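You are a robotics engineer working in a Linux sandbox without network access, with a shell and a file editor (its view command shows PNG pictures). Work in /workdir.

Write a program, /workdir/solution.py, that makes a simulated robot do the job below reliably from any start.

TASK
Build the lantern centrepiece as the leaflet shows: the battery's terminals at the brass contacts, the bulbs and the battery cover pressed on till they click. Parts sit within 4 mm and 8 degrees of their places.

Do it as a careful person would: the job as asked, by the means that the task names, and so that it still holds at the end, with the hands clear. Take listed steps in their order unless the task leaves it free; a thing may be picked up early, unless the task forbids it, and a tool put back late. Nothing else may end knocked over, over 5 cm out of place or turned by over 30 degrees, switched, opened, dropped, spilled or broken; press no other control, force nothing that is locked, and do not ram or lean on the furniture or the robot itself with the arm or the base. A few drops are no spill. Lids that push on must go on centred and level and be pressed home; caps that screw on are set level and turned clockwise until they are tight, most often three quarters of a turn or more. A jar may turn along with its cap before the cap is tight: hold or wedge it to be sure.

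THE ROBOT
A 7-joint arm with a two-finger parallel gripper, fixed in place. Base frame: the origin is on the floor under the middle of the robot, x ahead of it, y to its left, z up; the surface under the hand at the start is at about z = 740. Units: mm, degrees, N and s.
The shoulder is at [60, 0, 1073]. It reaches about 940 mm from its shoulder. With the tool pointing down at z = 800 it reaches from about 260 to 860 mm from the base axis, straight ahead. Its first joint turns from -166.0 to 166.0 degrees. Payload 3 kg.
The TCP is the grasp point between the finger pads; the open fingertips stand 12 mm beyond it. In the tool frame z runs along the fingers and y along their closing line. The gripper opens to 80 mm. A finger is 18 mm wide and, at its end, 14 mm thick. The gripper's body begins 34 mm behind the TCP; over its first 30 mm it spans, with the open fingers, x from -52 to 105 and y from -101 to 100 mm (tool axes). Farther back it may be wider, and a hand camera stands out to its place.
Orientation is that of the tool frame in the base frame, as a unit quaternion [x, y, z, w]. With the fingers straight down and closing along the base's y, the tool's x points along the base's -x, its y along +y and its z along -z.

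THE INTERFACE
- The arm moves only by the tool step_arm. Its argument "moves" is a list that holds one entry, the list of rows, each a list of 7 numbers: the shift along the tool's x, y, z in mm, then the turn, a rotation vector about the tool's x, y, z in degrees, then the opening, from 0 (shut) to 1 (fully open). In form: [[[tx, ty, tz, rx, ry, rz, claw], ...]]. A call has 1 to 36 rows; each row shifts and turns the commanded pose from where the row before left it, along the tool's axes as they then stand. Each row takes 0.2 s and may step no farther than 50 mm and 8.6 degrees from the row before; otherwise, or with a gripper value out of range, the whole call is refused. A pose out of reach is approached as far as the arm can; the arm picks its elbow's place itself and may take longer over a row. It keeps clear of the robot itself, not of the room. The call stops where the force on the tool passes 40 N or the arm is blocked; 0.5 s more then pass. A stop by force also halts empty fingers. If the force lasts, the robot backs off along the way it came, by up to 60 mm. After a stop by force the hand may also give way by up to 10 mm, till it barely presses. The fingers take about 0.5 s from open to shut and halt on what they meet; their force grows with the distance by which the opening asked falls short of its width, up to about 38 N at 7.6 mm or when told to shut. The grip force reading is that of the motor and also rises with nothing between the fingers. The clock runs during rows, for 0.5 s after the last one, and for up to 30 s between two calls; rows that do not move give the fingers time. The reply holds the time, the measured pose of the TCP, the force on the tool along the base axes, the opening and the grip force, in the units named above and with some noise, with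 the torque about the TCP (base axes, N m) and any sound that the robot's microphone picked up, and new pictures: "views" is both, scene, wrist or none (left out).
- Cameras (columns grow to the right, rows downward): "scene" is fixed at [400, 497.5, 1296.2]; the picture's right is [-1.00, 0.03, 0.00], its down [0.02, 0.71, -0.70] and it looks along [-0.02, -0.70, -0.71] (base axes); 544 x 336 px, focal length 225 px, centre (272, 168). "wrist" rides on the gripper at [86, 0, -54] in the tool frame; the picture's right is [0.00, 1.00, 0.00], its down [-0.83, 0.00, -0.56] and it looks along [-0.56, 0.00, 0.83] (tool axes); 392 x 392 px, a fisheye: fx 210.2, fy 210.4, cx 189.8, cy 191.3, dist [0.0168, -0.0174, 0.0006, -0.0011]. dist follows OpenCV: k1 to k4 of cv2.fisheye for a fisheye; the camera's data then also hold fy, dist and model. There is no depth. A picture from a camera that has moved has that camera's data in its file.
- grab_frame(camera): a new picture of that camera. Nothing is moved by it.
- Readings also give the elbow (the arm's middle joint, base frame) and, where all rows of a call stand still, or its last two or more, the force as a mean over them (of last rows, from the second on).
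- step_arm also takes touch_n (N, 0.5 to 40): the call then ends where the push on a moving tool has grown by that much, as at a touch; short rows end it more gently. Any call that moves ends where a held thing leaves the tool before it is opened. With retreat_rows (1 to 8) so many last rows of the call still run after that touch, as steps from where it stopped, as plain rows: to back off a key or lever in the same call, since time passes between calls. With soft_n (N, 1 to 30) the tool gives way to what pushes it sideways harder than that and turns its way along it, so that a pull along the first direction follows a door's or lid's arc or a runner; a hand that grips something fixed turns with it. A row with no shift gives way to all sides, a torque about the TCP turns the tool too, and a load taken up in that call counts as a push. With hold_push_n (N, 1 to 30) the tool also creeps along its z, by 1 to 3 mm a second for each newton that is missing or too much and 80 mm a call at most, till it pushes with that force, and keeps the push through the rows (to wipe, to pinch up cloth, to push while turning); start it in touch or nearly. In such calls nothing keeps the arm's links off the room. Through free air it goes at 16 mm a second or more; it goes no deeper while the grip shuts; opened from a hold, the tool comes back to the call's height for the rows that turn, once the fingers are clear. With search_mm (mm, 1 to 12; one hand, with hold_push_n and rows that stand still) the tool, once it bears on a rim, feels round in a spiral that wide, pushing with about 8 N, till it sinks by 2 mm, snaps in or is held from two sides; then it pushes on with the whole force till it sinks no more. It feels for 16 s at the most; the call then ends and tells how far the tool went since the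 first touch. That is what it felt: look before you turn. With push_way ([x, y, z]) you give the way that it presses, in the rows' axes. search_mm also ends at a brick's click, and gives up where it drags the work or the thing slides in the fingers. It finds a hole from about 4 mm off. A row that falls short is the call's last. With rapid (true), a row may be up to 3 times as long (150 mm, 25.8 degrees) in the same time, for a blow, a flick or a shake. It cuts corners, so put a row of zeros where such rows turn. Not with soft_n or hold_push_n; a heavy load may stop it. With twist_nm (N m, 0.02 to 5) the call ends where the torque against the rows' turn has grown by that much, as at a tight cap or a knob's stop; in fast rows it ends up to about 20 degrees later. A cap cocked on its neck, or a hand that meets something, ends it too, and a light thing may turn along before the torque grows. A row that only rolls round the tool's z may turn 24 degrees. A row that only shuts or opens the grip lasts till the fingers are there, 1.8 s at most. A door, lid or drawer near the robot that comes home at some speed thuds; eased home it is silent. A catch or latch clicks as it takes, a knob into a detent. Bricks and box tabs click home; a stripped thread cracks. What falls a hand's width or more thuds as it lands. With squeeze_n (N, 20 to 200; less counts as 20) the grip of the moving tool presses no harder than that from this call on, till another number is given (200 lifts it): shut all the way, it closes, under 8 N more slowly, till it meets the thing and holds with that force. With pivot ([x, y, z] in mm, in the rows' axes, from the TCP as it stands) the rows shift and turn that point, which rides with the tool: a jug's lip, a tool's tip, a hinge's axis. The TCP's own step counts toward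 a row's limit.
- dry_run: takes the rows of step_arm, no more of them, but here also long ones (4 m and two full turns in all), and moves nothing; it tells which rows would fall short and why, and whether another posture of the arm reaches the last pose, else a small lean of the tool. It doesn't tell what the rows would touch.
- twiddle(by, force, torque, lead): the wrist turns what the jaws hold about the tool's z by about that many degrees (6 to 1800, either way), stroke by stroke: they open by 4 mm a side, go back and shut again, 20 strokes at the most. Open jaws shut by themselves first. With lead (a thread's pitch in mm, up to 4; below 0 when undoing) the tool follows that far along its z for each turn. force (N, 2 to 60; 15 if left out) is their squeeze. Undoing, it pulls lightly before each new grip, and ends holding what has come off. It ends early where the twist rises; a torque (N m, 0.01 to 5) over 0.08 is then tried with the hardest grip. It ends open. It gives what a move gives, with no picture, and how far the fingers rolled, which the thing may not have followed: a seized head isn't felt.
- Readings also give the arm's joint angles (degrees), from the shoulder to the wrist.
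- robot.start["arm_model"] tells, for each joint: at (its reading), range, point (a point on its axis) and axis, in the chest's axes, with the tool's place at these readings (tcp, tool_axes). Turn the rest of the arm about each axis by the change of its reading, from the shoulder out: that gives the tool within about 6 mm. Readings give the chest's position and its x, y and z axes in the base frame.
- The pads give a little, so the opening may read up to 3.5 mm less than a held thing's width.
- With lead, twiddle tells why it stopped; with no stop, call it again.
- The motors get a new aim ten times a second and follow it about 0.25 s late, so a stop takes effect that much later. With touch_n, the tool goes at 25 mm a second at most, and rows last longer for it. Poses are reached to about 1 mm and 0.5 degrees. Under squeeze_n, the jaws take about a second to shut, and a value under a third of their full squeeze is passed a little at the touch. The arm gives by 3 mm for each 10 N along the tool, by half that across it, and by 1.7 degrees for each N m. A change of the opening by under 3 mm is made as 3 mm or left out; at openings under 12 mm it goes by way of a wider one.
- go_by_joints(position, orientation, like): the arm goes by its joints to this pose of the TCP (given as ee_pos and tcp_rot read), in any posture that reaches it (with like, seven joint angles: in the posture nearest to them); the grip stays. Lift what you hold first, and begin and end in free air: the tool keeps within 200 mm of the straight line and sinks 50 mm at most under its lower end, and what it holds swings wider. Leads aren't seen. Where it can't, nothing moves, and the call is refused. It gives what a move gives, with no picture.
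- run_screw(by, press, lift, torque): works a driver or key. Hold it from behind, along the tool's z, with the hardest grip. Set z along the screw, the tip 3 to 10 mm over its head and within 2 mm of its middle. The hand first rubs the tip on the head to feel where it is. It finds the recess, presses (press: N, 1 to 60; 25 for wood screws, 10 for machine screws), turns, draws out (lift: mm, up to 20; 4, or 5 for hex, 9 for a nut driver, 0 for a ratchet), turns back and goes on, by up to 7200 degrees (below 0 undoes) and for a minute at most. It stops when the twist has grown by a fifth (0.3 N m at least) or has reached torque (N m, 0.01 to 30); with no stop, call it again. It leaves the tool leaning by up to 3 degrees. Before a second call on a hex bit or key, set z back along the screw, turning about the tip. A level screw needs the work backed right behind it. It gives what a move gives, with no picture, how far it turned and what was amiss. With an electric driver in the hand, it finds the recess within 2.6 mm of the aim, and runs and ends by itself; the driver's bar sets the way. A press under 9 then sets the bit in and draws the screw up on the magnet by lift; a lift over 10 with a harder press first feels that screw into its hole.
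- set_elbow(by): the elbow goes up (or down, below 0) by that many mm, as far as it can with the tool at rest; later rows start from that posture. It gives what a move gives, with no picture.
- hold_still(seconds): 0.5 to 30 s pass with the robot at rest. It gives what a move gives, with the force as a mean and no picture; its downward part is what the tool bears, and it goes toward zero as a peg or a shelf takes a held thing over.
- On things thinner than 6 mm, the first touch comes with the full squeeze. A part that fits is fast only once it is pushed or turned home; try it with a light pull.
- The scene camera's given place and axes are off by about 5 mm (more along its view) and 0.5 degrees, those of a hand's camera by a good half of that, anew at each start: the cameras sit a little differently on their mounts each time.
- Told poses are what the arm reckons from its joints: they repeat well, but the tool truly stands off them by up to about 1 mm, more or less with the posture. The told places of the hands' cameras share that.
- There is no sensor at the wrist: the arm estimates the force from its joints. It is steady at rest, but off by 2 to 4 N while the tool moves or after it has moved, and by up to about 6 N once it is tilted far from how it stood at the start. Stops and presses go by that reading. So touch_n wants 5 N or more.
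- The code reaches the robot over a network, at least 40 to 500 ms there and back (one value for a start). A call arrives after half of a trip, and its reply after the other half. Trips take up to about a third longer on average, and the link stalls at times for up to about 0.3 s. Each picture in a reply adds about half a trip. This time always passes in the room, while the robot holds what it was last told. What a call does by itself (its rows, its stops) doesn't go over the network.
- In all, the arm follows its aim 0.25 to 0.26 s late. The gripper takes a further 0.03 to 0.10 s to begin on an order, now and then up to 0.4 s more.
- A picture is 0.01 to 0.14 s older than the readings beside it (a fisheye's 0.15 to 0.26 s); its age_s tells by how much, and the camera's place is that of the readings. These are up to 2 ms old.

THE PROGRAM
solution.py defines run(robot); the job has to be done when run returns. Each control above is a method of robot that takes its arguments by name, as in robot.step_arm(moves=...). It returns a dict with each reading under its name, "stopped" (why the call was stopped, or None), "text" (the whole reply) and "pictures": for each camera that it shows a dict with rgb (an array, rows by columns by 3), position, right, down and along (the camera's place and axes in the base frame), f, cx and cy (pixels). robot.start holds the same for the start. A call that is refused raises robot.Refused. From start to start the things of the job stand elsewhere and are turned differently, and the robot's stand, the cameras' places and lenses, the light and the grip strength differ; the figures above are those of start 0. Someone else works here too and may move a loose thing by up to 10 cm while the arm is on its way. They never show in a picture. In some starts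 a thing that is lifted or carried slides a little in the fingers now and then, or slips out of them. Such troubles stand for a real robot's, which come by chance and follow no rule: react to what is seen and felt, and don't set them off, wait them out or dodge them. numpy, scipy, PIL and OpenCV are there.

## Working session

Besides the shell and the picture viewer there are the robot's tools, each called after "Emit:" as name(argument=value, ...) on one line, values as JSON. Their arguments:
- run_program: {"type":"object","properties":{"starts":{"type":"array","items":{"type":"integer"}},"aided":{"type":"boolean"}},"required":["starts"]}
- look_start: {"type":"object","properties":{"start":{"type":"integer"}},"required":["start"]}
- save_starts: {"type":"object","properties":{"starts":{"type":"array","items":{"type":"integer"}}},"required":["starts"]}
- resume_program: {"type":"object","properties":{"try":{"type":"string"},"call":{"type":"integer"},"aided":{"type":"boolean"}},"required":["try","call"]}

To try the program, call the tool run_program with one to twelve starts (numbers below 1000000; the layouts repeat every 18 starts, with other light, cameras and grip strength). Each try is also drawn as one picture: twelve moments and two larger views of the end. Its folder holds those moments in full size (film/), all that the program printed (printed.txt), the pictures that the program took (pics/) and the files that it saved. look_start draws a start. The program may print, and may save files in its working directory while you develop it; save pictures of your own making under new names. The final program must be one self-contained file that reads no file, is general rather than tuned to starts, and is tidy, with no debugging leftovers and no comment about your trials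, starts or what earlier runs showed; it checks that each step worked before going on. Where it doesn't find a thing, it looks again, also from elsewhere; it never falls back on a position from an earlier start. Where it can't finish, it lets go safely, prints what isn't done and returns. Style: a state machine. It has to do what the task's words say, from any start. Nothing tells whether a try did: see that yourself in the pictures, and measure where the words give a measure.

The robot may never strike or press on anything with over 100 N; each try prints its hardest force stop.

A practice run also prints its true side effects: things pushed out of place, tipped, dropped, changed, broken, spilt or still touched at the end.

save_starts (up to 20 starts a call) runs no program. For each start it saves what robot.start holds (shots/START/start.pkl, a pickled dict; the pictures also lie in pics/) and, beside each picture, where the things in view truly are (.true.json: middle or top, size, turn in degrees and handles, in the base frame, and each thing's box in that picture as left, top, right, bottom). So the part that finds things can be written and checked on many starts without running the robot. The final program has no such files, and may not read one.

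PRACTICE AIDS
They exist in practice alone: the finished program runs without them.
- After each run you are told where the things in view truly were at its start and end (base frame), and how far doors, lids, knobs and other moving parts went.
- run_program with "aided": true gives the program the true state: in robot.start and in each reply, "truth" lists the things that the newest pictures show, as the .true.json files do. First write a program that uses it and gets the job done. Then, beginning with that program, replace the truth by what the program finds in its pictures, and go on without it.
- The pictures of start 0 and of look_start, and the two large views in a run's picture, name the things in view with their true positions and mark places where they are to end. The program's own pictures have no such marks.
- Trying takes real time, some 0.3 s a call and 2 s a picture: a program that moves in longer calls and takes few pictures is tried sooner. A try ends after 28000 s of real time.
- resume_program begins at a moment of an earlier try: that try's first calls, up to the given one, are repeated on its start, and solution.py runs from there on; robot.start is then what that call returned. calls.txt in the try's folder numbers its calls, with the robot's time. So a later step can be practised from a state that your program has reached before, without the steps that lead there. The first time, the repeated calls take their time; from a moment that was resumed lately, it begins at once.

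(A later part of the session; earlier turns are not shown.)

```bash
cd /workdir && cat src/d_arm.py && cat tail.py && cat e2.py lint.py && ls
```

```text
# ---------------------------------------------------------------- the arm

class Trouble(Exception):
    """A move did not go as planned."""


class Kinematics:
    """The arm's joints and the tool's pose, for many poses at once."""

    def __init__(self, start):
        model = start["arm_model"]
        chest = shift(*start["chest position"])
        chest[:3, :3] = np.transpose(start["chest axes"])
        self.rest = np.array(model["at"])
        self.low, self.high = np.transpose(model["range"])
        self.points = apply(chest, model["point"])
        self.axes = unit(np.array(model["axis"]) @ chest[:3, :3].T)
        tool = shift(*model["tcp"])
        tool[:3, :3] = Rotation.from_matrix(np.transpose(model["tool_axes"])).as_matrix()
        self.tool = chest @ tool
        self.shoulder = self.points[0]

    def forward(self, joints):
        """The tool's poses, and a point on each joint's axis and that axis."""
        chain, points, axes = np.tile(np.eye(4), (len(joints), 1, 1)), [], []
        for point, axis, change in zip(self.points, self.axes, np.radians(joints - self.rest).T):
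            points.append(chain[:, :3, :3] @ point + chain[:, :3, 3])
            axes.append(chain[:, :3, :3] @ axis)
            cross = np.cross(np.eye(3), axis)
            change = change[:, None, None]
            chain[:, :3, :3] = chain[:, :3, :3] @ (
                np.eye(3) + np.sin(change) * cross + (1 - np.cos(change)) * (cross @ cross))
            chain[:, :3, 3] = points[-1] - chain[:, :3, :3] @ point
        return chain @ self.tool, np.stack(points, 1), np.stack(axes, 1)

    def inverse(self, tools, like=None):
        """Joints for these poses with the elbow up, and which of the poses they reach with room to spare."""
        if like is None:
            bearing = heading((tools[:, :3, 3] - self.shoulder).T)
            joints = np.tile([0, 25, 0, 115, 0, 40, 0.0], (len(tools), 1))
            joints[:, 0] = bearing
            joints[:, 6] = (bearing + 90 - heading(tools[:, :3, 1].T) + 225) % 360 - 225
        else:
            joints = np.broadcast_to(like, (len(tools), 7)).astype(float)
        for round_ in range(40):
            reached, points, axes = self.forward(joints)
            spin = Rotation.from_matrix(tools[:, :3, :3] @ reached[:, :3, :3].transpose(0, 2, 1)).as_rotvec()
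            error = np.hstack([(tools - reached)[:, :3, 3] / 300, spin])[..., None]
            slopes = np.dstack([np.cross(axes, reached[:, None, :3, 3] - points) / 300, axes])
            ease = 0.5 * (np.maximum(self.low + 20 - joints, 0) - np.maximum(joints - self.high + 20, 0))
            ease[:, 2] -= 0.15 * joints[:, 2]
            ease = np.radians(ease)[..., None] * (round_ < 30)
            across = slopes.transpose(0, 2, 1)
            step = (ease + slopes @ np.linalg.solve(across @ slopes + 1e-3 * np.eye(6), error - across @ ease))[..., 0]
            step *= 0.3 / np.maximum(abs(step).max(1, keepdims=True), 0.3)
            joints = np.clip(joints + np.degrees(step), self.low + 6, self.high - 6)
        return joints, (norm(error[..., 0], axis=1) < 0.002) & (joints[:, 3] > 33)

    def around_shoulder(self, bearing, radius, z):
        return shift(*self.shoulder[:2], z) @ turn(z=bearing) @ shift(radius)

    def polar(self, point):
        offset = (point[:2] - self.shoulder[:2])
        return heading(offset), norm(offset)


class Arm:
    """The robot's controls in terms of poses."""

    def __init__(self, robot):
        self.robot = robot
        self.opening, self.clicks = 1.0, 0
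        self.read(robot.start)

    def read(self, reply):
        self.pose = shift(*reply["ee_pos"])
        self.pose[:3, :3] = Rotation.from_quat(reply["tcp_rot"]).as_matrix()
        self.joints, self.gap = np.array(reply["joint angles"]), reply["finger_gap"]
        self.force = np.array(reply["wrist_force"])
        self.stopped = reply.get("stopped")
        sounds = [line for line in reply.get("text", "").splitlines() if line.startswith("heard")]
        self.clicks += any("snap" in line or "click" in line for line in sounds)

    def step(self, rows, **options):
        rows = [[float(value) for value in row] + [self.opening] for row in rows]
        for first in range(0, len(rows), 36):
            self.read(self.robot.step_arm(moves=[rows[first:first + 36]], views="none", **options))
            if self.stopped:
                break

    def slide(self, goal, pace=25, **options):
        """Moves the tool straight to the goal, by `pace` mm a row; tells whether nothing stopped it."""
        way = goal[:3, 3] - self.pose[:3, 3]
        spin = difference(np.eye(4), inv(self.pose) @ goal)[3:]
        count = max(1, int(np.ceil(max(norm(way) / pace, norm(spin) / 6))))
        self.step([[*(way @ (self.pose @ turn(*spin * k / count))[:3, :3] / count), *spin / count]
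                   for k in range(count)], **options)
        return not self.stopped

    def sink(self, by):
        """Lowers the commanded pose, however far the tool has given way from it."""
        self.step([[*-by / 2 * self.pose[2, :3], 0, 0, 0]] * 2)

    def swing(self, goal, joints):
        """Goes to the goal by the joints, into this posture; tells whether the robot took the order."""
        try:
            self.read(self.robot.go_by_joints(position=goal[:3, 3].tolist(), like=joints.tolist(),
                                              orientation=Rotation.from_matrix(goal[:3, :3]).as_quat().tolist()))
        except self.robot.Refused:
            return False
        return True

    def jaws(self, gap, **options):
        self.opening = float(np.clip(gap / 80, 0, 1))
        self.step(np.zeros((2, 6)), **options)

    def picture(self):
        self.read(self.robot.hold_still(seconds=0.5))
        return self.robot.grab_frame(camera="wrist")["pictures"]["wrist"]




# ======== development logging ========
import pickle as _pk, time as _tm, traceback as _tb, builtins as _bi
_LOG=[]; _TXT=[]; _T=[0.0]; _N=[0]; _B=[None]
def _say(*a): _TXT.append('%6.1f '%_T[0]+' '.join(str(x) for x in a))
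def _f(v,n=1): return '['+' '.join('%.*f'%(n,x) for x in np.ravel(v))+']'
def print(*a):
    _say('>>',*a)
    if not str(a[0]).endswith('fitted') or 'Not done' in str(a[0]): _bi.print('%d'%_T[0],*a)
_read=Arm.read
def _r(self,reply):
    _read(self,reply); _T[0]=reply['time_s']; _N[0]+=1
    h=[l for l in reply.get('text','').splitlines() if l.startswith('heard') or 'reach' in l]
    if self.stopped or h: _say('   !',self.stopped,h,_f(self.pose[:3,3]),'F',_f(self.force),'gap',self.gap)
    _LOG.append(('arm',_T[0],self.pose.copy(),self.force.copy(),self.gap,self.joints.copy(),self.stopped))
Arm.read=_r
_TR=[None]
def _pic(self):
    self.read(self.robot.hold_still(seconds=0.5)); r=self.robot.grab_frame(camera="wrist"); _TR[0]=r.get('truth')
    return r["pictures"]["wrist"]
Arm.picture=_pic
_vi=View.__init__; _V=[]
def _v(self,*a,**k):
    _vi(self,*a,**k); self.idx=len(_V); _V.append(self); self.t=_T[0]; self.truth=_TR[0]
View.__init__=_v
_loc=locate
def locate(thing,views,spread,others=(),*a,**k):
    pose,s=_loc(thing,views,spread,others,*a,**k)
    import sys; who=sys._getframe(1).f_code.co_name
    if who not in('trust','borne_out') and not (who=='found_again' and s[0]>.5 and sys._getframe(2).f_code.co_name!='approach'):
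        _say('   loc',who,thing.kind,[v.idx for v in views],_f(difference(thing.pose,pose),2),'sup',_f(s,2))
        _LOG.append(('loc',_T[0],who,thing.kind,thing.pose.copy(),pose,[v.idx for v in views],s,[(o.kind,o.pose.copy()) for o in others]))
    return pose,s
_lih=locate_in_hand
def locate_in_hand(held,view,*a,**k):
    pose,s=_lih(held,view,*a,**k); views=[view]
    import sys
    if sys._getframe(1).f_code.co_name!='measure_hold': return pose,s
    _say('   hold',held.kind,[v.idx for v in views],_f(difference(held.pose,pose),2),'sup %.2f'%s,'gap',views[-1].gap)
    _LOG.append(('hold',_T[0],held.kind,held.pose.copy(),pose,[v.idx for v in views],s))
    return pose,s
_sih=sagged_in_hand
def sagged_in_hand(held,view,share):
    pose=_sih(held,view,share)
    if pose is not None: _say('   sag',held.kind,view.idx,_f(difference(held.pose,pose),1),'sup %.2f'%_lih(Thing(held.kind,pose),view)[1])
    return pose
def _wrap(name):
    f=getattr(Builder,name)
    def g(self):
        _say(name.upper(),'call',_N[0],self.slot.kind if self.slot else ''); c=_tm.process_time(); r=f(self)
        if name=='choose' and r is State.APPROACH:
            p=self.plan; _say('   plan',p.part.kind,_f(p.part.centre,0),'cost %.0f'%p.cost,'tilt %.0f'%(angle(p.stance.tool[:3,2],-UP)*np.sign(p.stance.tool[2,0])),'aside' if p.aside else '')
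        if name in('calibrate','search','track_down'):
            _say('   map',' '.join('%s%s'%(t.kind,_f(t.centre,0)) for t in self.bench.things()),'missing',dict(self.bench.unaccounted()))
        _LOG.append(('state',_T[0],name,[(t.kind,t.pose.copy()) for t in self.bench.things()],self.bench.held and (self.bench.held.kind,self.bench.held.pose.copy())))
        if _tm.process_time()-c>3: _say('   cpu %.0f'%(_tm.process_time()-c))
        return r
    setattr(Builder,name,g)
for _s in State:
    if _s is not State.DONE: _wrap(_s.name.lower())
def run(robot):
    b=Builder(robot)
    try: b.run()
    except Exception:
        _say(_tb.format_exc()); _bi.print(_tb.format_exc()[-700:])
    finally:
        open('log.txt','w').write('\n'.join(_TXT)+'\n')
        _pk.dump(dict(log=_LOG,mount=b.optics.mount,zoom=b.optics.zoom,table=b.bench.table,white=b.bench.white,views=[dict(v.__dict__,optics=None,image=v.image.astype(np.uint8),held=v.held and (v.held.kind,v.held.pose)) for v in _V]),open('log.pkl','wb'))

_fs=find_stray
def find_stray(kind,spot,O,known,foot):
    x=_fs(kind,spot,O,known,foot)
    tr=[(t['centre'],t['tilt']) for t in (O[0].view.truth or [] if O else []) if norm(np.array(t['centre'])-spot)<40]
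    _say('   stray',kind,_f(spot,0),[o.view.idx for o in O],x and (_f(x.centre),'tilt %.0f'%angle(x.pose[:3,2],UP),'score %.2f'%borne_out(x,O,known,(1,)*6)[1]),'truth',tr)
    return x
from ed import sub
import glob
def where(s): return [f[4:] for f in sorted(glob.glob('src/*.py')) if s in open(f).read()][0]
def rep(a,b): sub(where(a),a,b)
import ast,re,collections
s=open('prog.py').read(); T=ast.parse(s)
names=collections.Counter(re.findall(r'[A-Za-z_]\w*',s))
for n in ast.walk(T):
    if isinstance(n,(ast.FunctionDef,ast.ClassDef)) and names[n.name]<2 and names[n.name.upper()]<2: print('unused',n.name)
    if isinstance(n,(ast.Import,ast.ImportFrom)):
        for a in n.names:
            if names[a.asname or a.name]<2: print('unused import',a.name)
    if isinstance(n,ast.FunctionDef):
        ld={x.id for x in ast.walk(n) if isinstance(x,ast.Name) and isinstance(x.ctx,ast.Load)}
        st={x.id for x in ast.walk(n) if isinstance(x,ast.Name) and isinstance(x.ctx,ast.Store)}|{a.arg for a in n.args.args}
        if st-ld-{'_','self'}: print(n.name,'unused',st-ld)
for n in T.body:
    if isinstance(n,ast.Assign):
        for t in n.targets:
            if isinstance(t,ast.Name) and names[t.id]<2: print('unused const',t.id)
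for a in {x.attr for x in ast.walk(T) if isinstance(x,ast.Attribute) and isinstance(x.ctx,ast.Store)}:
    if not any(isinstance(x,ast.Attribute) and x.attr==a and isinstance(x.ctx,ast.Load) for x in ast.walk(T)): print('attr never read',a)
for i,l in enumerate(s.splitlines(),1):
    if len(l)>120: print('long',i,len(l))
print(len(s.splitlines()),'lines')
build.sh
cam.py
d0.npy
dev.py
dims.py
drop.py
drop2.py
drop3.py
e1.py
e2.py
ed.py
ex1.py
ex2.py
ex3.py
ex4.py
ex5.py
exlib.py
la.py
lg.sh
lint.py
lq.sh
lv.py
lw.py
lz.py
m_foot.py
m_parts.py
mc.py
mc2.py
meas.py
mkresume.py
mont.py
off.py
pics
prog.py
resume.py
runs
shots
solution.py
src
src_v1
src_v2
src_v3
src_v4
src_v5
start0
t0.py
t1.py
t10.py
t11.py
t12.py
t13.py
t14.py
t15.py
t16.py
t17.py
t18.py
t19.py
t2.py
t20.py
t21.py
t22.py
t23.py
t24.py
t25.py
t26.py
t27.py
t28.py
t29.py
t3.py
t30.py
t31.py
t32.py
t33.py
t34.py
t35.py
t36.py
t37.py
t38.py
t39.py
t4.py
t40.py
t41.py
t42.py
t43.py
t44.py
t45.py
t46.py
t47.py
t5.py
t50.py
t51.py
t52.py
t53.py
t54.py
t55.py
t56.py
t57.py
t58.py
t59.py
t6.py
t7.py
t8.py
t9.py
tail.py
v
```

```bash
cd /workdir && cat src/a_geom.py | sed -n 1,240p
```

```text
"""Builds the lantern centrepiece: battery, cover, stems, bulbs, lanterns.

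The hand camera finds the parts by colour and fits their known shapes to the
edges in its pictures. A state machine then fetches, fits and checks one part
after the other. Poses are 4 x 4 matrices in the base frame (mm, degrees).
"""
from collections import Counter
from dataclasses import dataclass, replace
from enum import Enum, auto
from functools import lru_cache
from itertools import combinations, islice, product

import cv2
import numpy as np
from numpy.linalg import inv, norm
from scipy.spatial import ConvexHull, KDTree
from scipy.spatial.transform import Rotation

# ---------------------------------------------------------------- poses

UP = np.array([0.0, 0.0, 1.0])


def shift(x=0.0, y=0.0, z=0.0):
    pose = np.eye(4)
    pose[:3, 3] = x, y, z
    return pose


def turn(x=0.0, y=0.0, z=0.0):
    pose = np.eye(4)
    pose[:3, :3] = cv2.Rodrigues(np.radians([x, y, z], dtype=float))[0]
    return pose


def nudged(pose, step, pivot=None):
    """The pose shifted and turned by six numbers, given in its parent's axes."""
    pivot = pose[:3, 3] if pivot is None else pivot
    return shift(*(pivot + step[:3])) @ turn(*step[3:6]) @ shift(*-pivot) @ pose


def difference(start, end):
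    """The six numbers that nudge one pose into the other."""
    spin = Rotation.from_matrix(end[:3, :3] @ start[:3, :3].T).as_rotvec(degrees=True)
    return np.r_[end[:3, 3] - start[:3, 3], spin]


def slid(old, new):
    """The new pose at the height of the old one."""
    return shift(z=old[2, 3] - new[2, 3]) @ new


def apply(pose, points):
    return np.asarray(points, float) @ pose[:3, :3].T + pose[:3, 3]


def unit(vectors):
    return vectors / np.maximum(norm(vectors, axis=-1, keepdims=True), 1e-9)


def heading(vector):
    return np.degrees(np.arctan2(vector[1], vector[0]))


def angle(a, b):
    return np.degrees(np.arccos(np.clip(unit(a) @ unit(b), -1, 1)))


def hand(yaw, tilt=0.0):
    """Fingers down and the camera looking toward yaw; a positive tilt raises the camera."""
    return turn(z=yaw) @ turn(y=180 + tilt)


# ---------------------------------------------------------------- shapes

class Piece:
    """A convex solid of one colour, with points strung along its edges."""

    def __init__(self, colour, corners, spacing=2.0, creases=False):
        self.colour, self.corners = colour, np.array(corners, float)
        self.centre = (self.corners.min(0) + self.corners.max(0)) / 2
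        self.radius = norm(self.corners - self.centre, axis=1).max()
        hull = ConvexHull(self.corners)
        self.planes = np.unique(hull.equations.round(5), axis=0)
        edges = []
        for face, others in enumerate(hull.neighbors):
            for k, other in enumerate(others):
                planes = hull.equations[[face, other]]
                bend = planes[0, :3] @ planes[1, :3]
                if other < face or bend > 0.9999:
                    continue
                a, b = self.corners[np.delete(hull.simplices[face], k)]
                count = round(norm(b - a) / spacing + 0.25)
                for along in (np.arange(count) + 0.5) / max(count, 1):
                    edges.append((a + (b - a) * along, unit(b - a), planes, creases and bend < 0.5))
        self.points, self.tangents, self.faces, self.crease = map(np.array, zip(*edges))

    def outline(self, eye):
        """Edge points that show from the eye, their tangents, and which are creases."""
        front = (self.faces @ np.r_[eye, 1] > 0).sum(1)
        keep = (front == 1) | (front == 2) & self.crease
        points, tangents = self.points[keep], self.tangents[keep]
        sense = np.sign((np.cross(tangents, points - eye) * (points - self.centre)).sum(1))
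        return points, tangents * sense[:, None], front[keep] == 2

    def hides(self, eye, points, margin=0.02):
        """Which of the points lie in or behind this piece, as seen from the eye."""
        near = self.planes @ np.r_[eye, 1] - margin
        far = points @ self.planes[:, :3].T + self.planes[:, 3] - margin
        with np.errstate(divide="ignore", invalid="ignore"):
            crossing = near / (near - far)
        enters = np.where(near > 0, crossing, 0).max(1)
        leaves = np.where(far > 0, crossing, 1).min(1)
        return ~((near > 0) & (far > 0)).any(1) & (enters <= leaves)


def box(xs, ys, zs):
    return list(product(xs, ys, zs))


def lathe(*profile, at=(0, 0), sides=28):
    """Corners of a round body with this profile of (radius, height)."""
    turns = np.linspace(0, 2 * np.pi, sides, endpoint=False)
    return [(at[0] + r * np.cos(a), at[1] + r * np.sin(a), z) for r, z in profile for a in turns]


def rod(radius, bottom, top, **options):
    return lathe((radius, bottom), (radius, top), **options)


TABLE = 740.0
FOOT_TOP = 27.8
SOCKET_FLOOR = 7.8
HOLES = [(x, 30.4) for x in (-140, -70, 0, 70, 140)]
POCKET_Y = -22.5
HEAD_TOP = {"short stem": 50.0, "medium stem": 75.0, "long stem": 100.0}
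LANTERNS = ("white lantern", "yellow lantern", "red lantern")
ANGULAR = ("foot", "holder", "battery", "cover")
PIN = 8.0


def foot_shape():
    face = FOOT_TOP + 0.05, FOOT_TOP + 0.1
    holes = [Piece("hole", rod(6, *face, at=hole, sides=20)) for hole in HOLES]
    pocket = [Piece("hole", box((-x, x), (POCKET_Y - y, POCKET_Y + y), face), 4)
              for x, y in ((25.5, 14), (13, 25))]
    return [Piece("wood", box((-169.7, 169.7), (-57.35, 57.35), (0, FOOT_TOP)), 8)] + holes + pocket


def battery_shape():
    return [Piece("navy", box((-23.3, 20.5), (-12.55, 12.55), (0.3, 16)), creases=True),
            Piece("yellow", box((8.5, 20.8), (-12.8, 12.8), (16.05, 16.1)))]


def cover_shape():
    return [Piece("black", box((-29.8, 29.8), (-28.8, 28.8), (3.5, 6.5)), 3),
            Piece("black", box((-15.5, 15.5), (-6.55, 6.55), (6.5, 20.1)), creases=True)]


def stem_shape(top):
    return [Piece("brass", rod(5.75, 0.3, top - 11.6, sides=20)),
            Piece("brass", rod(13.6, top - 11.6, top - 0.3), creases=True),
            Piece("black", rod(3.8, top - 0.3, top + PIN - 0.5, sides=12))]


def bulb_shape():
    dome = [(6.05, 16.3)] + [(6.05 * np.cos(a), 23 + 5.6 * np.sin(a)) for a in np.radians([0, 25, 50, 72])]
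    return [Piece("white", rod(7.85, 0.3, 16.3, sides=24)), Piece("cream", lathe(*dome, sides=16), 1.5),
            Piece("hole", rod(4.1, 0.2, 0.25, sides=16), 1.5)]


def lantern_shape(colour):
    arc = np.radians(np.linspace(-66, 66, 11))
    globe = lathe(*zip(27.2 * np.cos(arc), 23.5 + 23.15 * np.sin(arc) / np.sin(arc[-1])), sides=24)
    return [Piece(colour, globe, 5)] + [Piece("hole", rod(9, z, z + 0.05, sides=20)) for z in (0.25, 46.7)]


SHAPES = {
    "foot": foot_shape(), "battery": battery_shape(), "cover": cover_shape(), "bulb": bulb_shape(),
    **{kind: stem_shape(top) for kind, top in HEAD_TOP.items()},
    **{kind: lantern_shape(kind.split()[0]) for kind in LANTERNS},
    "holder": [Piece("black", box((-120, 120), (-25, 25), (0, 20)), 8)],
    "leaflet": [Piece("paper", box((-210, 210), (0, 190), (0,)) + box((-210, 210), (153, 190), (265,)), 12)],
}

MOUNT = shift(86.2, 0, -53.4) @ turn(y=-34.22) @ turn(z=90)


@lru_cache(maxsize=None)
def fingertips(gap):
    """The black tips, without the outline of their soft pads."""
    pieces = []
    for side in (-1, 1):
        y = side * (gap / 2 + np.array([0, 3.2, 8.9]))
        pieces += [Piece("black", box((-10, 9.2), y[[0, 2]], (-5.45, 8.4)), 1.2),
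                   Piece(None, box((-10.2, 9.3), y[:2] - [0.1 * side, 0], (-5.6, 8.5)), 10)]
    return pieces


@lru_cache(maxsize=None)
def hand_shape(gap):
    """The hand as its own camera sees it."""
    pieces = [Piece("hand", box((-40, 22), (-400, 400), (-90, -33)), 50)]
    for side in (-1, 1):
        y = side * (gap / 2 + np.array([0, 14, 10, 27]))
        pieces += [Piece("hand", box((-9, 9), y[:2], (-6, 9.6)), 10),
                   Piece("hand", box((-9, 9), y[[2, 1]], (-5,)) + box((-9, 9), y[2:], (-24, -34)), 10)]
    return pieces


def extent(shape):
    corners = np.vstack([piece.corners for piece in shape])
    return corners.min(0), corners.max(0)


MIDDLE = {kind: np.mean(extent(shape), axis=0) for kind, shape in SHAPES.items()}


@dataclass(eq=False)
class Thing:
    """Something in the room; a stray one has fallen somewhere, and its pose is known only roughly."""
    kind: str
    pose: np.ndarray
    stray: bool = False

    @property
    def shape(self):
        return SHAPES[self.kind]

    @property
    def centre(self):
        return apply(self.pose, MIDDLE[self.kind])


def floor_under(points, foot):
    """The height of the foot's top or of the table, whichever is under each point."""
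    local = apply(inv(foot.pose), points)[..., :2]
    return foot.pose[2, 3] + FOOT_TOP * (abs(local) < extent(foot.shape)[1][:2] - 3).all(-1)
```

```bash
cd /workdir && cat src/c_find.py; cat off.py t55.py mkresume.py resume.py drop3.py
```

```text
# ---------------------------------------------------------------- finding things

TRUSTED = 0.31
# The kinds that a patch of these colours may be.
FAMILIES = [
    (("red",), ("red lantern",)),
    (("yellow",), ("yellow lantern",)),
    (("brass",), tuple(HEAD_TOP)),
    (("navy", "yellow"), ("battery",)),
    (("white",), ("white lantern",)),
    (("white", "cream"), ("bulb",)),
    (("black",), ("cover", "holder")),
    (("wood",), ("foot",)),
]


def grounded(kind, pose):
    """The pose shifted so that the thing's middle is over the origin and its lowest point on z = 0."""
    lowest_z = min(apply(pose, piece.corners)[:, 2].min() for piece in SHAPES[kind])
    return shift(*-apply(pose, MIDDLE[kind])[:2], -lowest_z) @ pose


@lru_cache(maxsize=None)
def resting_poses(kind):
    """The ways in which a kind may rest with its middle over the origin, upright first: (pose, does its turn show)."""
    if kind in HEAD_TOP:
        tipped = [turn(y=90 - np.degrees(np.arctan(8 / (HEAD_TOP[kind] - 12))))]
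    elif kind in LANTERNS:
        tipped = [turn(y=90)]
    else:
        tipped = {"bulb": [turn(y=93)], "cover": [turn(x=180), turn(x=149)],
                  "battery": [turn(x=180), turn(x=90), turn(x=-90), turn(y=-90), turn(y=90)]}.get(kind, [])
    return [(shift(*-MIDDLE[kind][:2]), kind in ANGULAR)] + [(grounded(kind, pose), True) for pose in tipped]


@lru_cache(maxsize=None)
def any_poses(kind):
    """Poses of a kind around the origin that come near every way in which it may be turned."""
    poses = []
    for lean in range(0, 91 if kind in LANTERNS else 181, 30):
        rolls = range(0, 180 if kind == "cover" else 360, 30) if kind in ANGULAR and lean % 180 else [0]
        yaws = range(0, 360, 30) if kind in ANGULAR or lean % 180 else [0]
        poses += [turn(z=yaw) @ turn(y=lean) @ turn(z=roll) for yaw, roll in product(yaws, rolls)]
    return [pose @ shift(*-skin(kind).mean(0)) for pose in poses]


def table_colour(views):
    """The colour of the bare table: the commonest grey among the lighter pixels that look down."""
    samples = []
    for view in views:
        grid = np.array(list(product(range(60, 330, 6), range(40, 230, 6))))
        samples.append(view.image[grid[:, 1], grid[:, 0]])
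    samples = np.vstack(samples)
    grey = samples[np.ptp(samples, axis=1) < 0.22 * samples.mean(1)]
    light = grey[grey.mean(1) > 0.65 * np.percentile(grey.mean(1), 85)]
    return np.median(light, axis=0)


def filled(mask):
    outlines, _ = cv2.findContours(mask.astype(np.uint8), cv2.RETR_EXTERNAL, cv2.CHAIN_APPROX_SIMPLE)
    return cv2.drawContours(np.zeros(mask.shape, np.uint8), outlines, -1, 1, cv2.FILLED) > 0


def grown(mask, pixels):
    return cv2.dilate(mask.astype(np.uint8), np.ones((2 * pixels + 1,) * 2, np.uint8)) > 0


class Overview:
    """A picture from well above the table, sorted into colours."""

    def __init__(self, view, white, table, foot=None):
        self.view, self.table = view, table
        self.back, self.eye = inv(view.camera), view.camera[:3, 3]
        self.size = view.image.shape[:2]
        pixels = np.mgrid[:self.size[0], :self.size[1]][::-1].transpose(1, 2, 0)
        rays = view.rays(pixels[::2, ::2])
        shown = view.shows(1000 * rays.reshape(-1, 3)).reshape(rays.shape[:2])
        shown &= rays @ view.camera[2, :3] < -0.45
        self.shown = ~grown(cv2.resize((~shown).astype(np.uint8), self.size[::-1]), 2)
        if view.held:
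            self.shown &= ~grown(self.paint(view.held), 6)
        self.colours = self.sort_colours(cv2.GaussianBlur(view.image, (0, 0), 0.7) / white)
        if foot:
            self.colours["brass"] &= ~(self.colours["wood"] & grown(self.paint(foot), 2))

    def sort_colours(self, image):
        r, g, b = (image + 0.05).transpose(2, 0, 1)
        warm, red, light = (r - b) / (r + b), (r - g) / (r + g), image.mean(2)
        plain = self.shown & (abs(warm) < 0.035)
        dither = np.where(np.indices(self.size).sum(0) % 2, 255, 0)
        levels = np.where(plain, np.clip(150 * light, 1, 254), dither).astype(np.uint8)

        def against_table(span):
            window = 2 * int(span * self.view.focal[0] / (self.eye[2] - self.table) / 2) + 1
            return 150 * light / np.clip(cv2.medianBlur(levels, min(window, 151)), 40, 200)

        near, wide = against_table(55), against_table(130)
        clipped = self.view.image[..., 0] > 248
        return {
            "red": (red > 0.28) & (warm > 0.3),
            "wood": (warm > 0.1) & ((red > 0.3 * warm) | clipped) & (red < 0.33),
            "yellow": (warm > 0.2) & (red < 0.3 * warm + 0.01) & (wide > 0.45),
            "brass": ((warm > 0.16) | clipped & (warm > 0.04)) & (red < 0.4 * warm + 0.02),
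            "cream": (warm > 0.045) & (warm < 0.22) & (near > 0.85) & (wide > 0.7),
            "white": (abs(warm) < 0.1) & (wide > 0.8) & ((near > 1.1) | (wide > 1.2) | (warm > 0.025) & (near > 0.9)),
            "navy": filled(~grown(~grown((warm < -0.035) & (wide < 0.95), 2), 2)),
            "black": (wide < 0.62) & (warm > -0.08) & (warm < 0.17),
            "hole": wide < 0.8,
            "light": light > 0.75,
            "table": plain & (light > 0.45) & (near > 0.8) & (near < 1.15),
            "paper": (light > 1.17) | (warm > 0.03) & (light > 0.85),
        }

    def paint(self, thing):
        """For each pixel, the number (from 1) of the thing's piece that it would show."""
        canvas = np.zeros(self.size, np.uint8)
        pose = self.back @ thing.pose
        eye = inv(pose)[:3, 3]
        for number, piece in enumerate(thing.shape, 1):
            if number > 1 and thing.shape[0].hides(eye, piece.centre[None])[0]:
                continue
            points = apply(pose, piece.points if piece.radius > 60 else piece.corners)
            points = points[points[:, 2] > 0]
            if len(points):
                outline = cv2.convexHull((8 * self.view.pixels(points)).round().astype(np.int32))
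                cv2.fillConvexPoly(canvas, outline, number, shift=3)
        return canvas

    def shows_table_at(self, spot):
        column, row = self.view.pixels(apply(self.back, [*spot[:2], self.table])).round().astype(int)
        near = np.s_[max(row - 15, 0):max(row + 15, 0), max(column - 15, 0):max(column + 15, 0)]
        return (self.shown[near] & self.colours["light"][near]).sum() > 400

    def open_to_view(self, things):
        covered = np.zeros(self.size, bool)
        for thing in things:
            covered |= self.paint(thing) > 0
        return self.shown & ~grown(covered, 1)

    def sees(self, thing, others=()):
        """Whether nearly all of the thing is in the picture, near enough and not covered."""
        corners = apply(thing.pose, np.vstack([piece.corners[::3 if len(piece.corners) > 8 else 1]
                                               for piece in thing.shape]))
        columns, rows = self.view.pixels(apply(self.back, corners)).round().astype(int).T
        inside = self.shown[np.clip(rows, 0, self.size[0] - 1), np.clip(columns, 0, self.size[1] - 1)]
        if inside.mean() < 0.85 or norm(thing.centre - self.eye) > 520:
            return False
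        return (inside & ~hidden(self.eye, corners + 2 * UP, others, 0)).mean() > 0.8

    def likeness(self, thing, free):
        """How well the colours inside the thing's outline are its own, and those around it are not."""
        canvas = self.paint(thing)
        inside = np.flatnonzero((canvas > 0) & free)
        around = np.flatnonzero(grown(canvas, 3) & ~grown(canvas, 1) & free)
        if not len(inside) or not len(around):
            return 0.0
        own = [self.colours[piece.colour] for piece in thing.shape]
        right = sum(mask.flat[inside[canvas.flat[inside] == number]].sum() for number, mask in enumerate(own, 1))
        return right / len(inside) * (1 - own[0].flat[around].mean())

    def laid_over(self, thing, free, patch):
        """The thing shifted on the table till its middle in the picture is that of the patch."""
        for _ in range(2):
            where = np.flatnonzero(self.paint(thing))
            where = where[free.flat[where]]
            if len(where):
                middles = [np.mean(np.unravel_index(p, self.size), axis=1)[::-1] for p in (where, patch)]
                spots = self.view.on_level(middles, thing.centre[2])
                thing.pose = shift(*(spots[1] - spots[0])) @ thing.pose
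        return thing

    def explanations(self, patch, kinds, free):
        """Things that would look like this patch of pixels."""
        pixels = np.transpose(np.unravel_index(patch, self.size))[:, ::-1]
        for kind in kinds:
            for pose, turn_shows in resting_poses(kind):
                spot = self.view.on_level(pixels.mean(0), self.table + apply(pose, MIDDLE[kind])[2])
                place = shift(spot[0], spot[1], self.table)
                if not 0.45 < len(patch) / max(np.count_nonzero(self.paint(Thing(kind, place @ pose))), 1) < 1.9:
                    continue
                yaws = [0]
                if turn_shows:
                    outline = self.view.on_level(pixels, spot[2])[:, :2].astype(np.float32)
                    yaws = cv2.minAreaRect(outline)[2] + np.arange(0, 360, 90 if kind in ("foot", "holder") else 30)
                guesses = [self.laid_over(Thing(kind, place @ turn(z=yaw) @ pose), free, patch) for yaw in yaws]
                rough = [self.likeness(guess, free) for guess in guesses]
                for k in np.argsort(rough)[::-1][:4 if kind == "cover" else 2]:
                    if rough[k] > max(0.25, max(rough) - 0.1):
                        yield guesses[k]

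    def leaflet_guesses(self):
        """Leaflets that stand on a long straight border of a big pale patch, facing the robot."""
        mask = ~grown(~grown(self.colours["paper"] & self.shown, 2), 4)
        outlines, _ = cv2.findContours(grown(mask, 2).astype(np.uint8), cv2.RETR_EXTERNAL, cv2.CHAIN_APPROX_NONE)
        for outline in outlines:
            if cv2.contourArea(outline) > 2500:
                spots = self.view.on_level(outline[:, 0], self.table)[:, :2].astype(np.float32)
                corners = cv2.approxPolyDP(cv2.convexHull(spots, clockwise=True), 8, True)[:, 0]
                for left, right in zip(np.roll(corners, -1, axis=0), corners):
                    yaw = heading(right - left)
                    if 130 < norm(right - left) < 460 and angle(turn(z=yaw)[:2, 1], left + right) < 55:
                        for end, side in ((left, 1), (right, -1)):
                            yield Thing("leaflet", shift(*end, self.table) @ turn(z=yaw) @ shift(x=210 * side))

    def patches(self, colours, free):
        """The connected patches of these colours, as masks."""
        mask = np.any([self.colours[colour] for colour in colours], axis=0) & free
        mask = filled(~grown(~grown(mask, 1), 1)) & free
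        _, labels, stats, _ = cv2.connectedComponentsWithStats(mask.astype(np.uint8))
        return [labels == label for label in 1 + np.flatnonzero(stats[1:, cv2.CC_STAT_AREA] > 25)]

    def guesses(self, known, wanted):
        """Things of the wanted kinds, resting on the table, that may explain what the known ones leave over."""
        free = self.open_to_view(known)
        for colours, kinds in FAMILIES:
            for patch in self.patches(colours, free):
                rim = grown(patch, 5) & ~grown(patch, 2) & free
                if rim.any() and self.colours["table"][rim].mean() > 0.4:
                    yield from self.explanations(np.flatnonzero(patch), [k for k in kinds if k in wanted], free)

    def stray_rays(self, kind, known):
        """Directions from the eye to unexplained patches, even on the foot, of the kind's colour and about its size."""
        colours = next(colours for colours, kinds in FAMILIES if kind in kinds)
        free = self.open_to_view([thing for thing in known if thing.kind not in ("foot", "battery")])
        for patch in self.patches(colours, free):
            spot = self.view.on_level(np.argwhere(patch).mean(0)[::-1], self.table + 20)
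            if 0.25 < patch.sum() / max(np.count_nonzero(self.paint(Thing(kind, shift(*spot - MIDDLE[kind])))), 1) < 3:
                yield unit(spot - self.eye)


def alike(a, b, within=3):
    """Whether two guesses are the same thing in the same pose."""
    if a.kind != b.kind or norm(a.centre - b.centre) > within:
        return False
    along, up = (a.pose[:3, axis] @ b.pose[:3, axis] for axis in (0, 2))
    if a.kind in ANGULAR:
        return min(up, abs(along) if a.kind in ("holder", "cover") else along) > 0.94
    return (abs(up) if a.kind in LANTERNS else up) > 0.94


def gap_to(thing, points):
    """About how far the nearest of the points stays from the thing; below zero inside it."""
    local = apply(inv(thing.pose), points)
    return min((local @ piece.planes[:, :3].T + piece.planes[:, 3]).max(1).min() for piece in thing.shape)


def overlap(a, b):
    """Whether two things would stand inside each other."""
    return any(gap_to(other, apply(one.pose, [piece.centre for piece in one.shape])) < 3
               for one, other in ((a, b), (b, a)))


def borne_out(thing, overviews, others, spread, reaches=NEAR_REACHES):
    """The thing's pose refined in these pictures, and how well the best three bear it out."""
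    pose, shares = locate(thing, [overview.view for overview in overviews], spread, others, reaches)
    scores = shares * [overview.likeness(Thing(thing.kind, pose), overview.shown) for overview in overviews]
    return pose, np.sort(scores)[-3:].prod() ** (1 / min(len(scores), 3))


def trust(thing, overviews, others):
    """Refines the thing's place in the pictures that show it, and tells how well two or more bear it out."""
    overviews = [overview for overview in overviews if overview.sees(thing, others)]
    overviews = sorted(overviews, key=lambda overview: norm(overview.eye - thing.centre))[:6]
    looks = np.array([overview.likeness(thing, overview.shown) for overview in overviews])
    clearest = np.argsort(-looks)[:4]
    if len(overviews) < 2 or np.median(looks[clearest]) < 0.12:
        return 0.0
    spread = (12, 12, 8 if thing.kind == "foot" else 1, 0, 0, 30)
    pose, score = borne_out(thing, [overviews[k] for k in clearest], others, spread)
    thing.pose = slid(thing.pose, pose)
    return score


def find_things(overviews, known, wanted):
    """As many of the wanted things (a count for each kind) as the pictures show, the surest first."""
    found, wanted = [], Counter(wanted)
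    for _ in range(2):
        guesses = []
        for overview in overviews:
            for guess in overview.guesses(known + found, +wanted):
                if not any(alike(guess, other) for other in guesses):
                    guesses.append(guess)
        scores = [trust(guess, overviews, known + found) for guess in guesses]
        for k in np.argsort(scores)[::-1]:
            guess = guesses[k]
            if scores[k] > TRUSTED and wanted[guess.kind] > 0 and not any(overlap(guess, t) for t in known + found):
< truncated lines 287-323 >
...   found = [borne_out(guess, overviews, known, (8, 8, 8, 25, 25, 25), reaches)
                 for guess, reaches in product(guesses[:count], (NEAR_REACHES, FAR_REACHES))]
        found.sort(key=merit, reverse=True)
        guesses = [Thing(kind, pose, stray=True) for pose, _ in found]
    return guesses[0] if found[0][1] > 0.8 * TRUSTED else None


def find_leaflet(overviews):
    """The leaflet whose sheet is pale, with bare table around it, in all the pictures; or None."""
    def score(leaflet):
        inside = around = 0
        for overview in overviews:
            sheet = overview.paint(leaflet) > 0
            pale = overview.colours["paper"]
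            inside += (2 * pale[sheet & overview.shown] - 1.0).sum()
            around += pale[grown(sheet, 10) & ~grown(sheet, 2) & overview.shown].sum()
        return inside - 2 * around

    guesses = [guess for overview in overviews for guess in overview.leaflet_guesses()]
    leaflet = max(guesses, key=score, default=None)
    if leaflet is None or score(leaflet) < 2000:
        return None
    views = [overview.view for overview in overviews if overview.paint(leaflet).any()]
    leaflet.pose, _ = locate(leaflet, views, (35, 35, 1, 0, 0, 10), reaches=(10, 6, 4, 2))
    return leaflet


"""rebuilds a clean run's views offline"""
from dev import *
import os
class Run:
    def __init__(s,run,foot):
        s.dir='runs/'+run; s.nums=sorted(int(os.path.basename(f).split('_')[0]) for f in glob.glob(s.dir+'/pics/*_wrist.png'))[1:]
        s.calls=[(int(l.split()[0]),float(l.split()[1])) for l in open(s.dir+'/calls.txt') if 'grab_frame' in l]
        s.optics=Optics(MOUNT); s.foot=Thing('foot',shift(foot[0],foot[1],740)@turn(z=foot[2]))
    def view(s,n,gap=80,held=None): return View(pic(s.dir+'/pics/%03d_wrist.png'%n),gap,s.optics,held)
    def call(s,n): return s.calls[s.nums.index(n)]
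    def cal(s):
        # the four close views after the sweep
        V=[s.view(n) for n in s.nums[:26]]; k=next(i for i,v in enumerate(V) if v.tool[2,3]<740+200)
        m,z,p,sh=calibrate(s.foot,V[k:k+4]); s.optics.mount,s.optics.zoom,s.foot.pose=m,z,p; s.table=p[2,3]
        s.white=table_colour(V[:7]); s.first=V[:k+4]; print('cal',s.nums[k:k+4],sh,p[:3,3],z); return s
    def over(s,n,gap=80): return Overview(s.view(n,gap),s.white,s.table,s.foot)
from off import *
class Rb: pass
def builder(R,s):
    r=Rb(); r.start=pickle.load(open(f'shots/{s%18}/start.pkl','rb')); b=Builder(r); B=b.bench; B.foot,B.table,B.white=R.foot,R.table,R.white; b.optics=R.optics
    O=[B.overview(v) for v in R.first[:-4]]; B.leaflet=find_leaflet(O); B.take_stock(R.first); return b,B
def fill(B,ks):
    for k in ks: B.slots[k].part=Thing(B.slots[k].kind,B.seat(B.slots[k]))
if __name__=='__main__':
    R=Run('030_start208',(613,98,-91)).cal(); b,B=builder(R,208)
    B.loose=[t for t in B.loose if t.kind not in('battery','cover','short stem','medium stem')]; fill(B,range(5))
    print([(t.kind,t.centre.round()) for t in B.things()]); print(B.missing_parts())
    V=[R.view(n,46) for n in (287,290,293)]; B.take_stock(V); print(B.missing_parts())
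    st=[t for t in B.loose if t.kind=='medium stem']; print([(t.centre,t.pose[:3,2]) for t in st])
    if not st:
        V+=[R.view(n,46) for n in R.nums if 293<n<=337]; B.take_stock(V); print(B.missing_parts())
        st=[t for t in B.loose if t.kind=='medium stem']; print([(t.centre,t.pose[:3,2]) for t in st])
    if st:
        W=b.planner.ways_to_take(st[0]); print(len(W),[(round(p.cost),) for p in W]); print(b.planner.plan(B.slots[5],st))
    pickle.dump((b.bench,),open('v/s208.pkl','wb'))
"""mkresume.py RUN t : writes resume.py, a dev tail that takes up the map of that run at its last CHOOSE before t"""
from t15 import *
import re,base64
run,t=sys.argv[1],float(sys.argv[2])
t=[float(l.split()[0]) for l in open(f'runs/{run}/log.txt') if len(l.split())>1 and l.split()[1]=='CHOOSE' and float(l.split()[0])<=t][-1]
b,D=restore(run,t+.01); B=b.bench; s=int(run.split('start')[1]); S=pickle.load(open(f'shots/{s%18}/start.pkl','rb')); S={k:S[k] for k in('arm_model','chest position','chest axes')}
P=lambda x:(x.kind,x.pose.tolist())
st=dict(start=S,mount=D['mount'].tolist(),zoom=float(D.get('zoom',1)),table=float(B.table),white=B.white.tolist(),ground=B.ground.tolist(),foot=P(B.foot),leaflet=P(B.leaflet),loose=[P(x) for x in B.loose],slots=[q.part and P(q.part) for q in B.slots])
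open('resume.py','w').write('\n_ST=%r\n'%st+'''
_init=Builder.__init__
def _i(self,robot):
    robot.start.update(_ST['start']); _init(self,robot); B=self.bench; T=lambda w:Thing(w[0],np.array(w[1]))
    self.optics=Optics(np.array(_ST['mount']),_ST['zoom']); B.table=_ST['table']; B.white=np.array(_ST['white']); B.ground=np.array(_ST['ground'])
    B.foot,B.leaflet,B.loose=T(_ST['foot']),T(_ST['leaflet']),[T(w) for w in _ST['loose']]; self.arm.opening=self.arm.gap/80
    for q,w in zip(B.slots,_ST['slots']): q.part=w and T(w); q.clicked=bool(w)
Builder.__init__=_i
Builder.survey=lambda self:State.CHOOSE
''')
L=[l for l in open(f'runs/{run}/calls.txt')]; print(t); print(''.join([l[:100].rstrip()+'\n' for l in L if re.search(r'\b%d\.\d\b'%int(t),l[:40])]))

_ST={'start': {'arm_model': {'at': [43.83, 0.25, 0.74, 130.85, -0.01, 48.92, 44.55], 'range': [[-164.0, 164.0], [-99.0, 99.0], [-164.0, 164.0], [6.0, 174.0], [-164.0, 164.0], [-33.0, 179.0], [-209.0, 119.0]], 'point': [[60.0, 0.0, 0.0], [60.0, 0.0, 0.0], [61.0, 0.9, 316.0], [119.8, 58.8, 315.6], [364.6, 299.9, 125.4], [364.6, 299.9, 125.4], [427.2, 361.7, 18.3]], 'axis': [[0.0, 0.0, 1.0], [-0.6925, 0.7214, 0.0], [0.0031, 0.003, 1.0], [-0.7017, 0.7125, 0.0001], [0.5369, 0.5288, -0.6574], [-0.7018, 0.7124, -0.0001], [-0.0002, -0.0003, -1.0]], 'slides': [False, False, False, False, False, False, False], 'tcp': [427.2, 361.6, -81.7], 'tool_axes': [[-1.0, -0.0004, 0.0002], [-0.0004, 1.0, -0.0003], [-0.0002, -0.0003, -1.0]]}, 'chest position': [-0.1, -0.1, 1073.1], 'chest axes': [[1.0, 0.0004, 0.0], [-0.0004, 1.0, 0.0], [0.0, 0.0, 1.0]]}, 'mount': [[0.002886546917102636, -0.8206390099011261, -0.5714396584726988, 87.5279105208558], [0.9999878908670949, 9.1186449463604e-05, 0.004920345944194755, 2.796924744456752], [-0.0039857202704761925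, -0.5714469416433434, 0.8206293358882527, -51.49988180479215], [0.0, 0.0, 0.0, 1.0]], 'zoom': 0.9944566144294225, 'table': 739.966679793523, 'white': [166.0, 164.0, 164.0], 'ground': [[1010.109607384597, -109.13965924820101], [1002.1567919891104, 310.78503962921116], [743.9151933895859, 480.11133597082363], [647.293414672356, 495.12918512829856], [644.2529938140773, 494.954520506112], [641.3276691894197, 494.1076778016672], [638.6641287892826, 492.6311212429334], [636.3959336538793, 490.598891545278], [383.61217167996864, 254.45681127240687], [384.590025668012, 243.01958304211723], [469.27223697736935, -376.5327415509034], [471.8431865058485, -383.1515852473963], [476.0396158587013, -388.8794866120417], [481.5755453104584, -393.3260986326435], [488.07371041753834, -396.18839204837155], [495.0912719666193, -397.27130629310744], [502.14999473520015, -396.5010425506729], [745.0319412024296, -312.89900579648906], [751.4771232397652, -309.91932429300647], [951.2139128095147, -188.01904513404347], [956.5820902968711, -183.37129903288528], [1010.1096073828699, -109.1396592682373]], 'foot': ('foot', [[-0.033889338520453643, 0.9994255913946984, -8.806408101000364e-10, 596.2310429704795], [-0.9994255913947008, -0.03388933852045364, -1.1724791565505856e-08, 65.84603690857398], [-1.1747901078864708e-08, 4.827895319961106e-10, 0.9999999999999999, 739.9666797935221], [0.0, 0.0, 0.0, 1.0]]), 'leaflet': ('leaflet', [[0.018935274751158575, 0.9998207116128861, -6.517523906121405e-12, 816.1672644804054], [-0.9998207116128861, 0.018935274751158575, -7.560857577439673e-11, 97.22498798778491], [-7.547160892893442e-11, 7.948024545605255e-12, 0.9999999999999998, 741.2687502287109], [0.0, 0.0, 0.0, 1.0]]), 'loose': [('yellow lantern', [[0.999821292619838, -0.018904571510521554, 1.731660717643248e-11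, 936.6297221634761], [0.018904571510521558, 0.999821292619838, -6.442925496114558e-12, -165.61469477113744], [-1.719171182515244e-11, 6.769137136465038e-12, 1.0, 739.966679793523], [0.0, 0.0, 0.0, 1.0]]), ('red lantern', [[0.9996225176361533, -0.027474028367868192, 3.157428013921185e-11, 657.0291881738372], [0.027474028367868192, 0.9996225176361533, -2.8016039547313744e-11, -166.5917131384255], [-3.079264794003008e-11, 2.8872936654719573e-11, 1.0, 739.966679793523], [0.0, 0.0, 0.0, 1.0]]), ('holder', [[0.002585046914306534, 0.9999966587606435, 1.7834245847685896e-11, 719.0700075760182], [-0.9999966587606435, 0.002585046914306534, 1.925607036045413e-11, 360.4019388444758], [1.9209903659121422e-11, -1.788396410445762e-11, 1.0, 739.966679793523], [0.0, 0.0, 0.0, 1.0]])], 'slots': [('battery', [[-0.033889338520453643, 0.9994255913946984, -8.806408101000364e-10, 573.7439671572299], [-0.9994255913947008, -0.03388933852045364, -1.1724791565505856e-08, 66.60854693383087], [-1.1747901078864708e-08, 4.827895319961106e-10, 0.9999999999999999, 747.7666797826589], [0.0, 0.0, 0.0, 1.0]]), ('cover', [[-0.033889338520453643, 0.9994255913946984, -8.806408101000364e-10, 573.7439671418191], [-0.9994255913947008, -0.03388933852045364, -1.1724791565505856e-08, 66.60854672864691], [-1.1747901078864708e-08, 4.827895319961106e-10, 0.9999999999999999, 765.266679782659], [0.0, 0.0, 0.0, 1.0]]), ('short stem', [[-0.033889338520453643, 0.9994255913946984, -8.806408101000364e-10, 631.3580883348731], [-0.9994255913947008, -0.03388933852045364, -1.1724791565505856e-08, 204.73538372135675], [-1.1747901078864708e-08, 4.827895319961106e-10, 0.9999999999999999, 747.7666814529051], [0.0, 0.0, 0.0, 1.0]]), ('short stem', [[-0.033889338520453643, 0.9994255913946984, -8.806408101000364e-10, 621.8690735491458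], [-0.9994255913947008, -0.03388933852045364, -1.1724791565505856e-08, -75.10378186915928], [-1.1747901078864708e-08, 4.827895319961106e-10, 0.9999999999999999, 747.7666781634927], [0.0, 0.0, 0.0, 1.0]]), ('medium stem', [[-0.033889338520453643, 0.9994255913946984, -8.806408101000364e-10, 628.985834638441], [-0.9994255913947008, -0.03388933852045364, -1.1724791565505856e-08, 134.77559232372784], [-1.1747901078864708e-08, 4.827895319961106e-10, 0.9999999999999999, 747.7666806305518], [0.0, 0.0, 0.0, 1.0]]), ('medium stem', [[-0.033889338520453643, 0.9994255913946984, -8.806408101000364e-10, 624.2413272455775], [-0.9994255913947008, -0.03388933852045364, -1.1724791565505856e-08, -5.143990471530284], [-1.1747901078864708e-08, 4.827895319961106e-10, 0.9999999999999999, 747.7666789858457], [0.0, 0.0, 0.0, 1.0]]), ('long stem', [[-0.033889338520453643, 0.9994255913946984, -8.806408101000364e-10, 626.6135809420094], [-0.9994255913947008, -0.03388933852045364, -1.1724791565505856e-08, 64.81580092609883], [-1.1747901078864708e-08, 4.827895319961106e-10, 0.9999999999999999, 747.7666798081987], [0.0, 0.0, 0.0, 1.0]]), ('bulb', [[-0.033889338520453643, 0.9994255913946984, -8.806408101000364e-10, 631.3580882908406], [-0.9994255913947008, -0.03388933852045364, -1.1724791565505856e-08, 204.73538313511722], [-1.1747901078864708e-08, 4.827895319961106e-10, 0.9999999999999999, 797.7666814529051], [0.0, 0.0, 0.0, 1.0]]), ('bulb', [[-0.033889338520453643, 0.9994255913946984, -8.806408101000364e-10, 621.8690735051138], [-0.9994255913947008, -0.03388933852045364, -1.1724791565505856e-08, -75.10378245539893], [-1.1747901078864708e-08, 4.827895319961106e-10, 0.9999999999999999, 797.7666781634927], [0.0, 0.0, 0.0, 1.0]]), ('bulb', [[-0.033889338520453643, 0.9994255913946984, -8.806408101000364e-10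, 628.9858345723933], [-0.9994255913947008, -0.03388933852045364, -1.1724791565505856e-08, 134.7755914443685], [-1.1747901078864708e-08, 4.827895319961106e-10, 0.9999999999999999, 822.7666806305518], [0.0, 0.0, 0.0, 1.0]]), ('bulb', [[-0.033889338520453643, 0.9994255913946984, -8.806408101000364e-10, 624.2413271795295], [-0.9994255913947008, -0.03388933852045364, -1.1724791565505856e-08, -5.143991350889631], [-1.1747901078864708e-08, 4.827895319961106e-10, 0.9999999999999999, 822.7666789858456], [0.0, 0.0, 0.0, 1.0]]), ('bulb', [[-0.033889338520453643, 0.9994255913946984, -8.806408101000364e-10, 626.6135808539451], [-0.9994255913947008, -0.03388933852045364, -1.1724791565505856e-08, 64.81579975361966], [-1.1747901078864708e-08, 4.827895319961106e-10, 0.9999999999999999, 847.7666798081988], [0.0, 0.0, 0.0, 1.0]]), ('white lantern', [[-0.033889338520453643, 0.9994255913946984, -8.806408101000364e-10, 631.3580882908406], [-0.9994255913947008, -0.03388933852045364, -1.1724791565505856e-08, 204.73538313511727], [-1.1747901078864708e-08, 4.827895319961106e-10, 0.9999999999999999, 797.7666814529049], [0.0, 0.0, 0.0, 1.0]]), ('white lantern', [[-0.033889338520453643, 0.9994255913946984, -8.806408101000364e-10, 621.8690735051136], [-0.9994255913947008, -0.03388933852045364, -1.1724791565505856e-08, -75.10378245539887], [-1.1747901078864708e-08, 4.827895319961106e-10, 0.9999999999999999, 797.7666781634925], [0.0, 0.0, 0.0, 1.0]]), ('yellow lantern', [[-0.033889338520453643, 0.9994255913946984, -8.806408101000364e-10, 628.9858345723928], [-0.9994255913947008, -0.03388933852045364, -1.1724791565505856e-08, 134.77559144436844], [-1.1747901078864708e-08, 4.827895319961106e-10, 0.9999999999999999, 822.7666806305518], [0.0, 0.0, 0.0, 1.0]]), None, None]}

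_init=Builder.__init__
def _i(self,robot):
    robot.start.update(_ST['start']); _init(self,robot); B=self.bench; T=lambda w:Thing(w[0],np.array(w[1]))
    self.optics=Optics(np.array(_ST['mount']),_ST['zoom']); B.table=_ST['table']; B.white=np.array(_ST['white']); B.ground=np.array(_ST['ground'])
    B.foot,B.leaflet,B.loose=T(_ST['foot']),T(_ST['leaflet']),[T(w) for w in _ST['loose']]; self.arm.opening=self.arm.gap/80
    for q,w in zip(B.slots,_ST['slots']): q.part=w and T(w); q.clicked=bool(w)
Builder.__init__=_i
Builder.survey=lambda self:State.CHOOSE

# ======== development: fake readings, to exercise the rare branches ========
_D=Counter()
_mh=Builder.measure_hold
def _hold(self,view):
    import sys
    r=_mh(self,view); k=self.bench.held.kind
    if sys._getframe(1).f_code.co_name=='grasp' and k in('bulb','medium stem') and not _D[k] and not self.plan.rough:
        _D[k]=1; self.held_width+=1
    return r
Builder.measure_hold=_hold
_tg=Bench.target
def _target(self,slot,views):
    k=('bulb','red lantern')[int(self.foot.pose[0,3])%2]
    if slot.kind==k and slot.stem.kind=='long stem' and _D['t']<2: _D['t']+=1; return None
    return _tg(self,slot,views)
Bench.target=_target
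_sp=Bench.standing_proud
def _proud(self,slot,views):
    import sys
    k=('cover','white lantern')[int(self.foot.pose[1,3])%2]
    if sys._getframe(1).f_code.co_name=='inspect' and slot.kind==k and not _D['i']: _D['i']=1; return None
    return _sp(self,slot,views)
Bench.standing_proud=_proud
```

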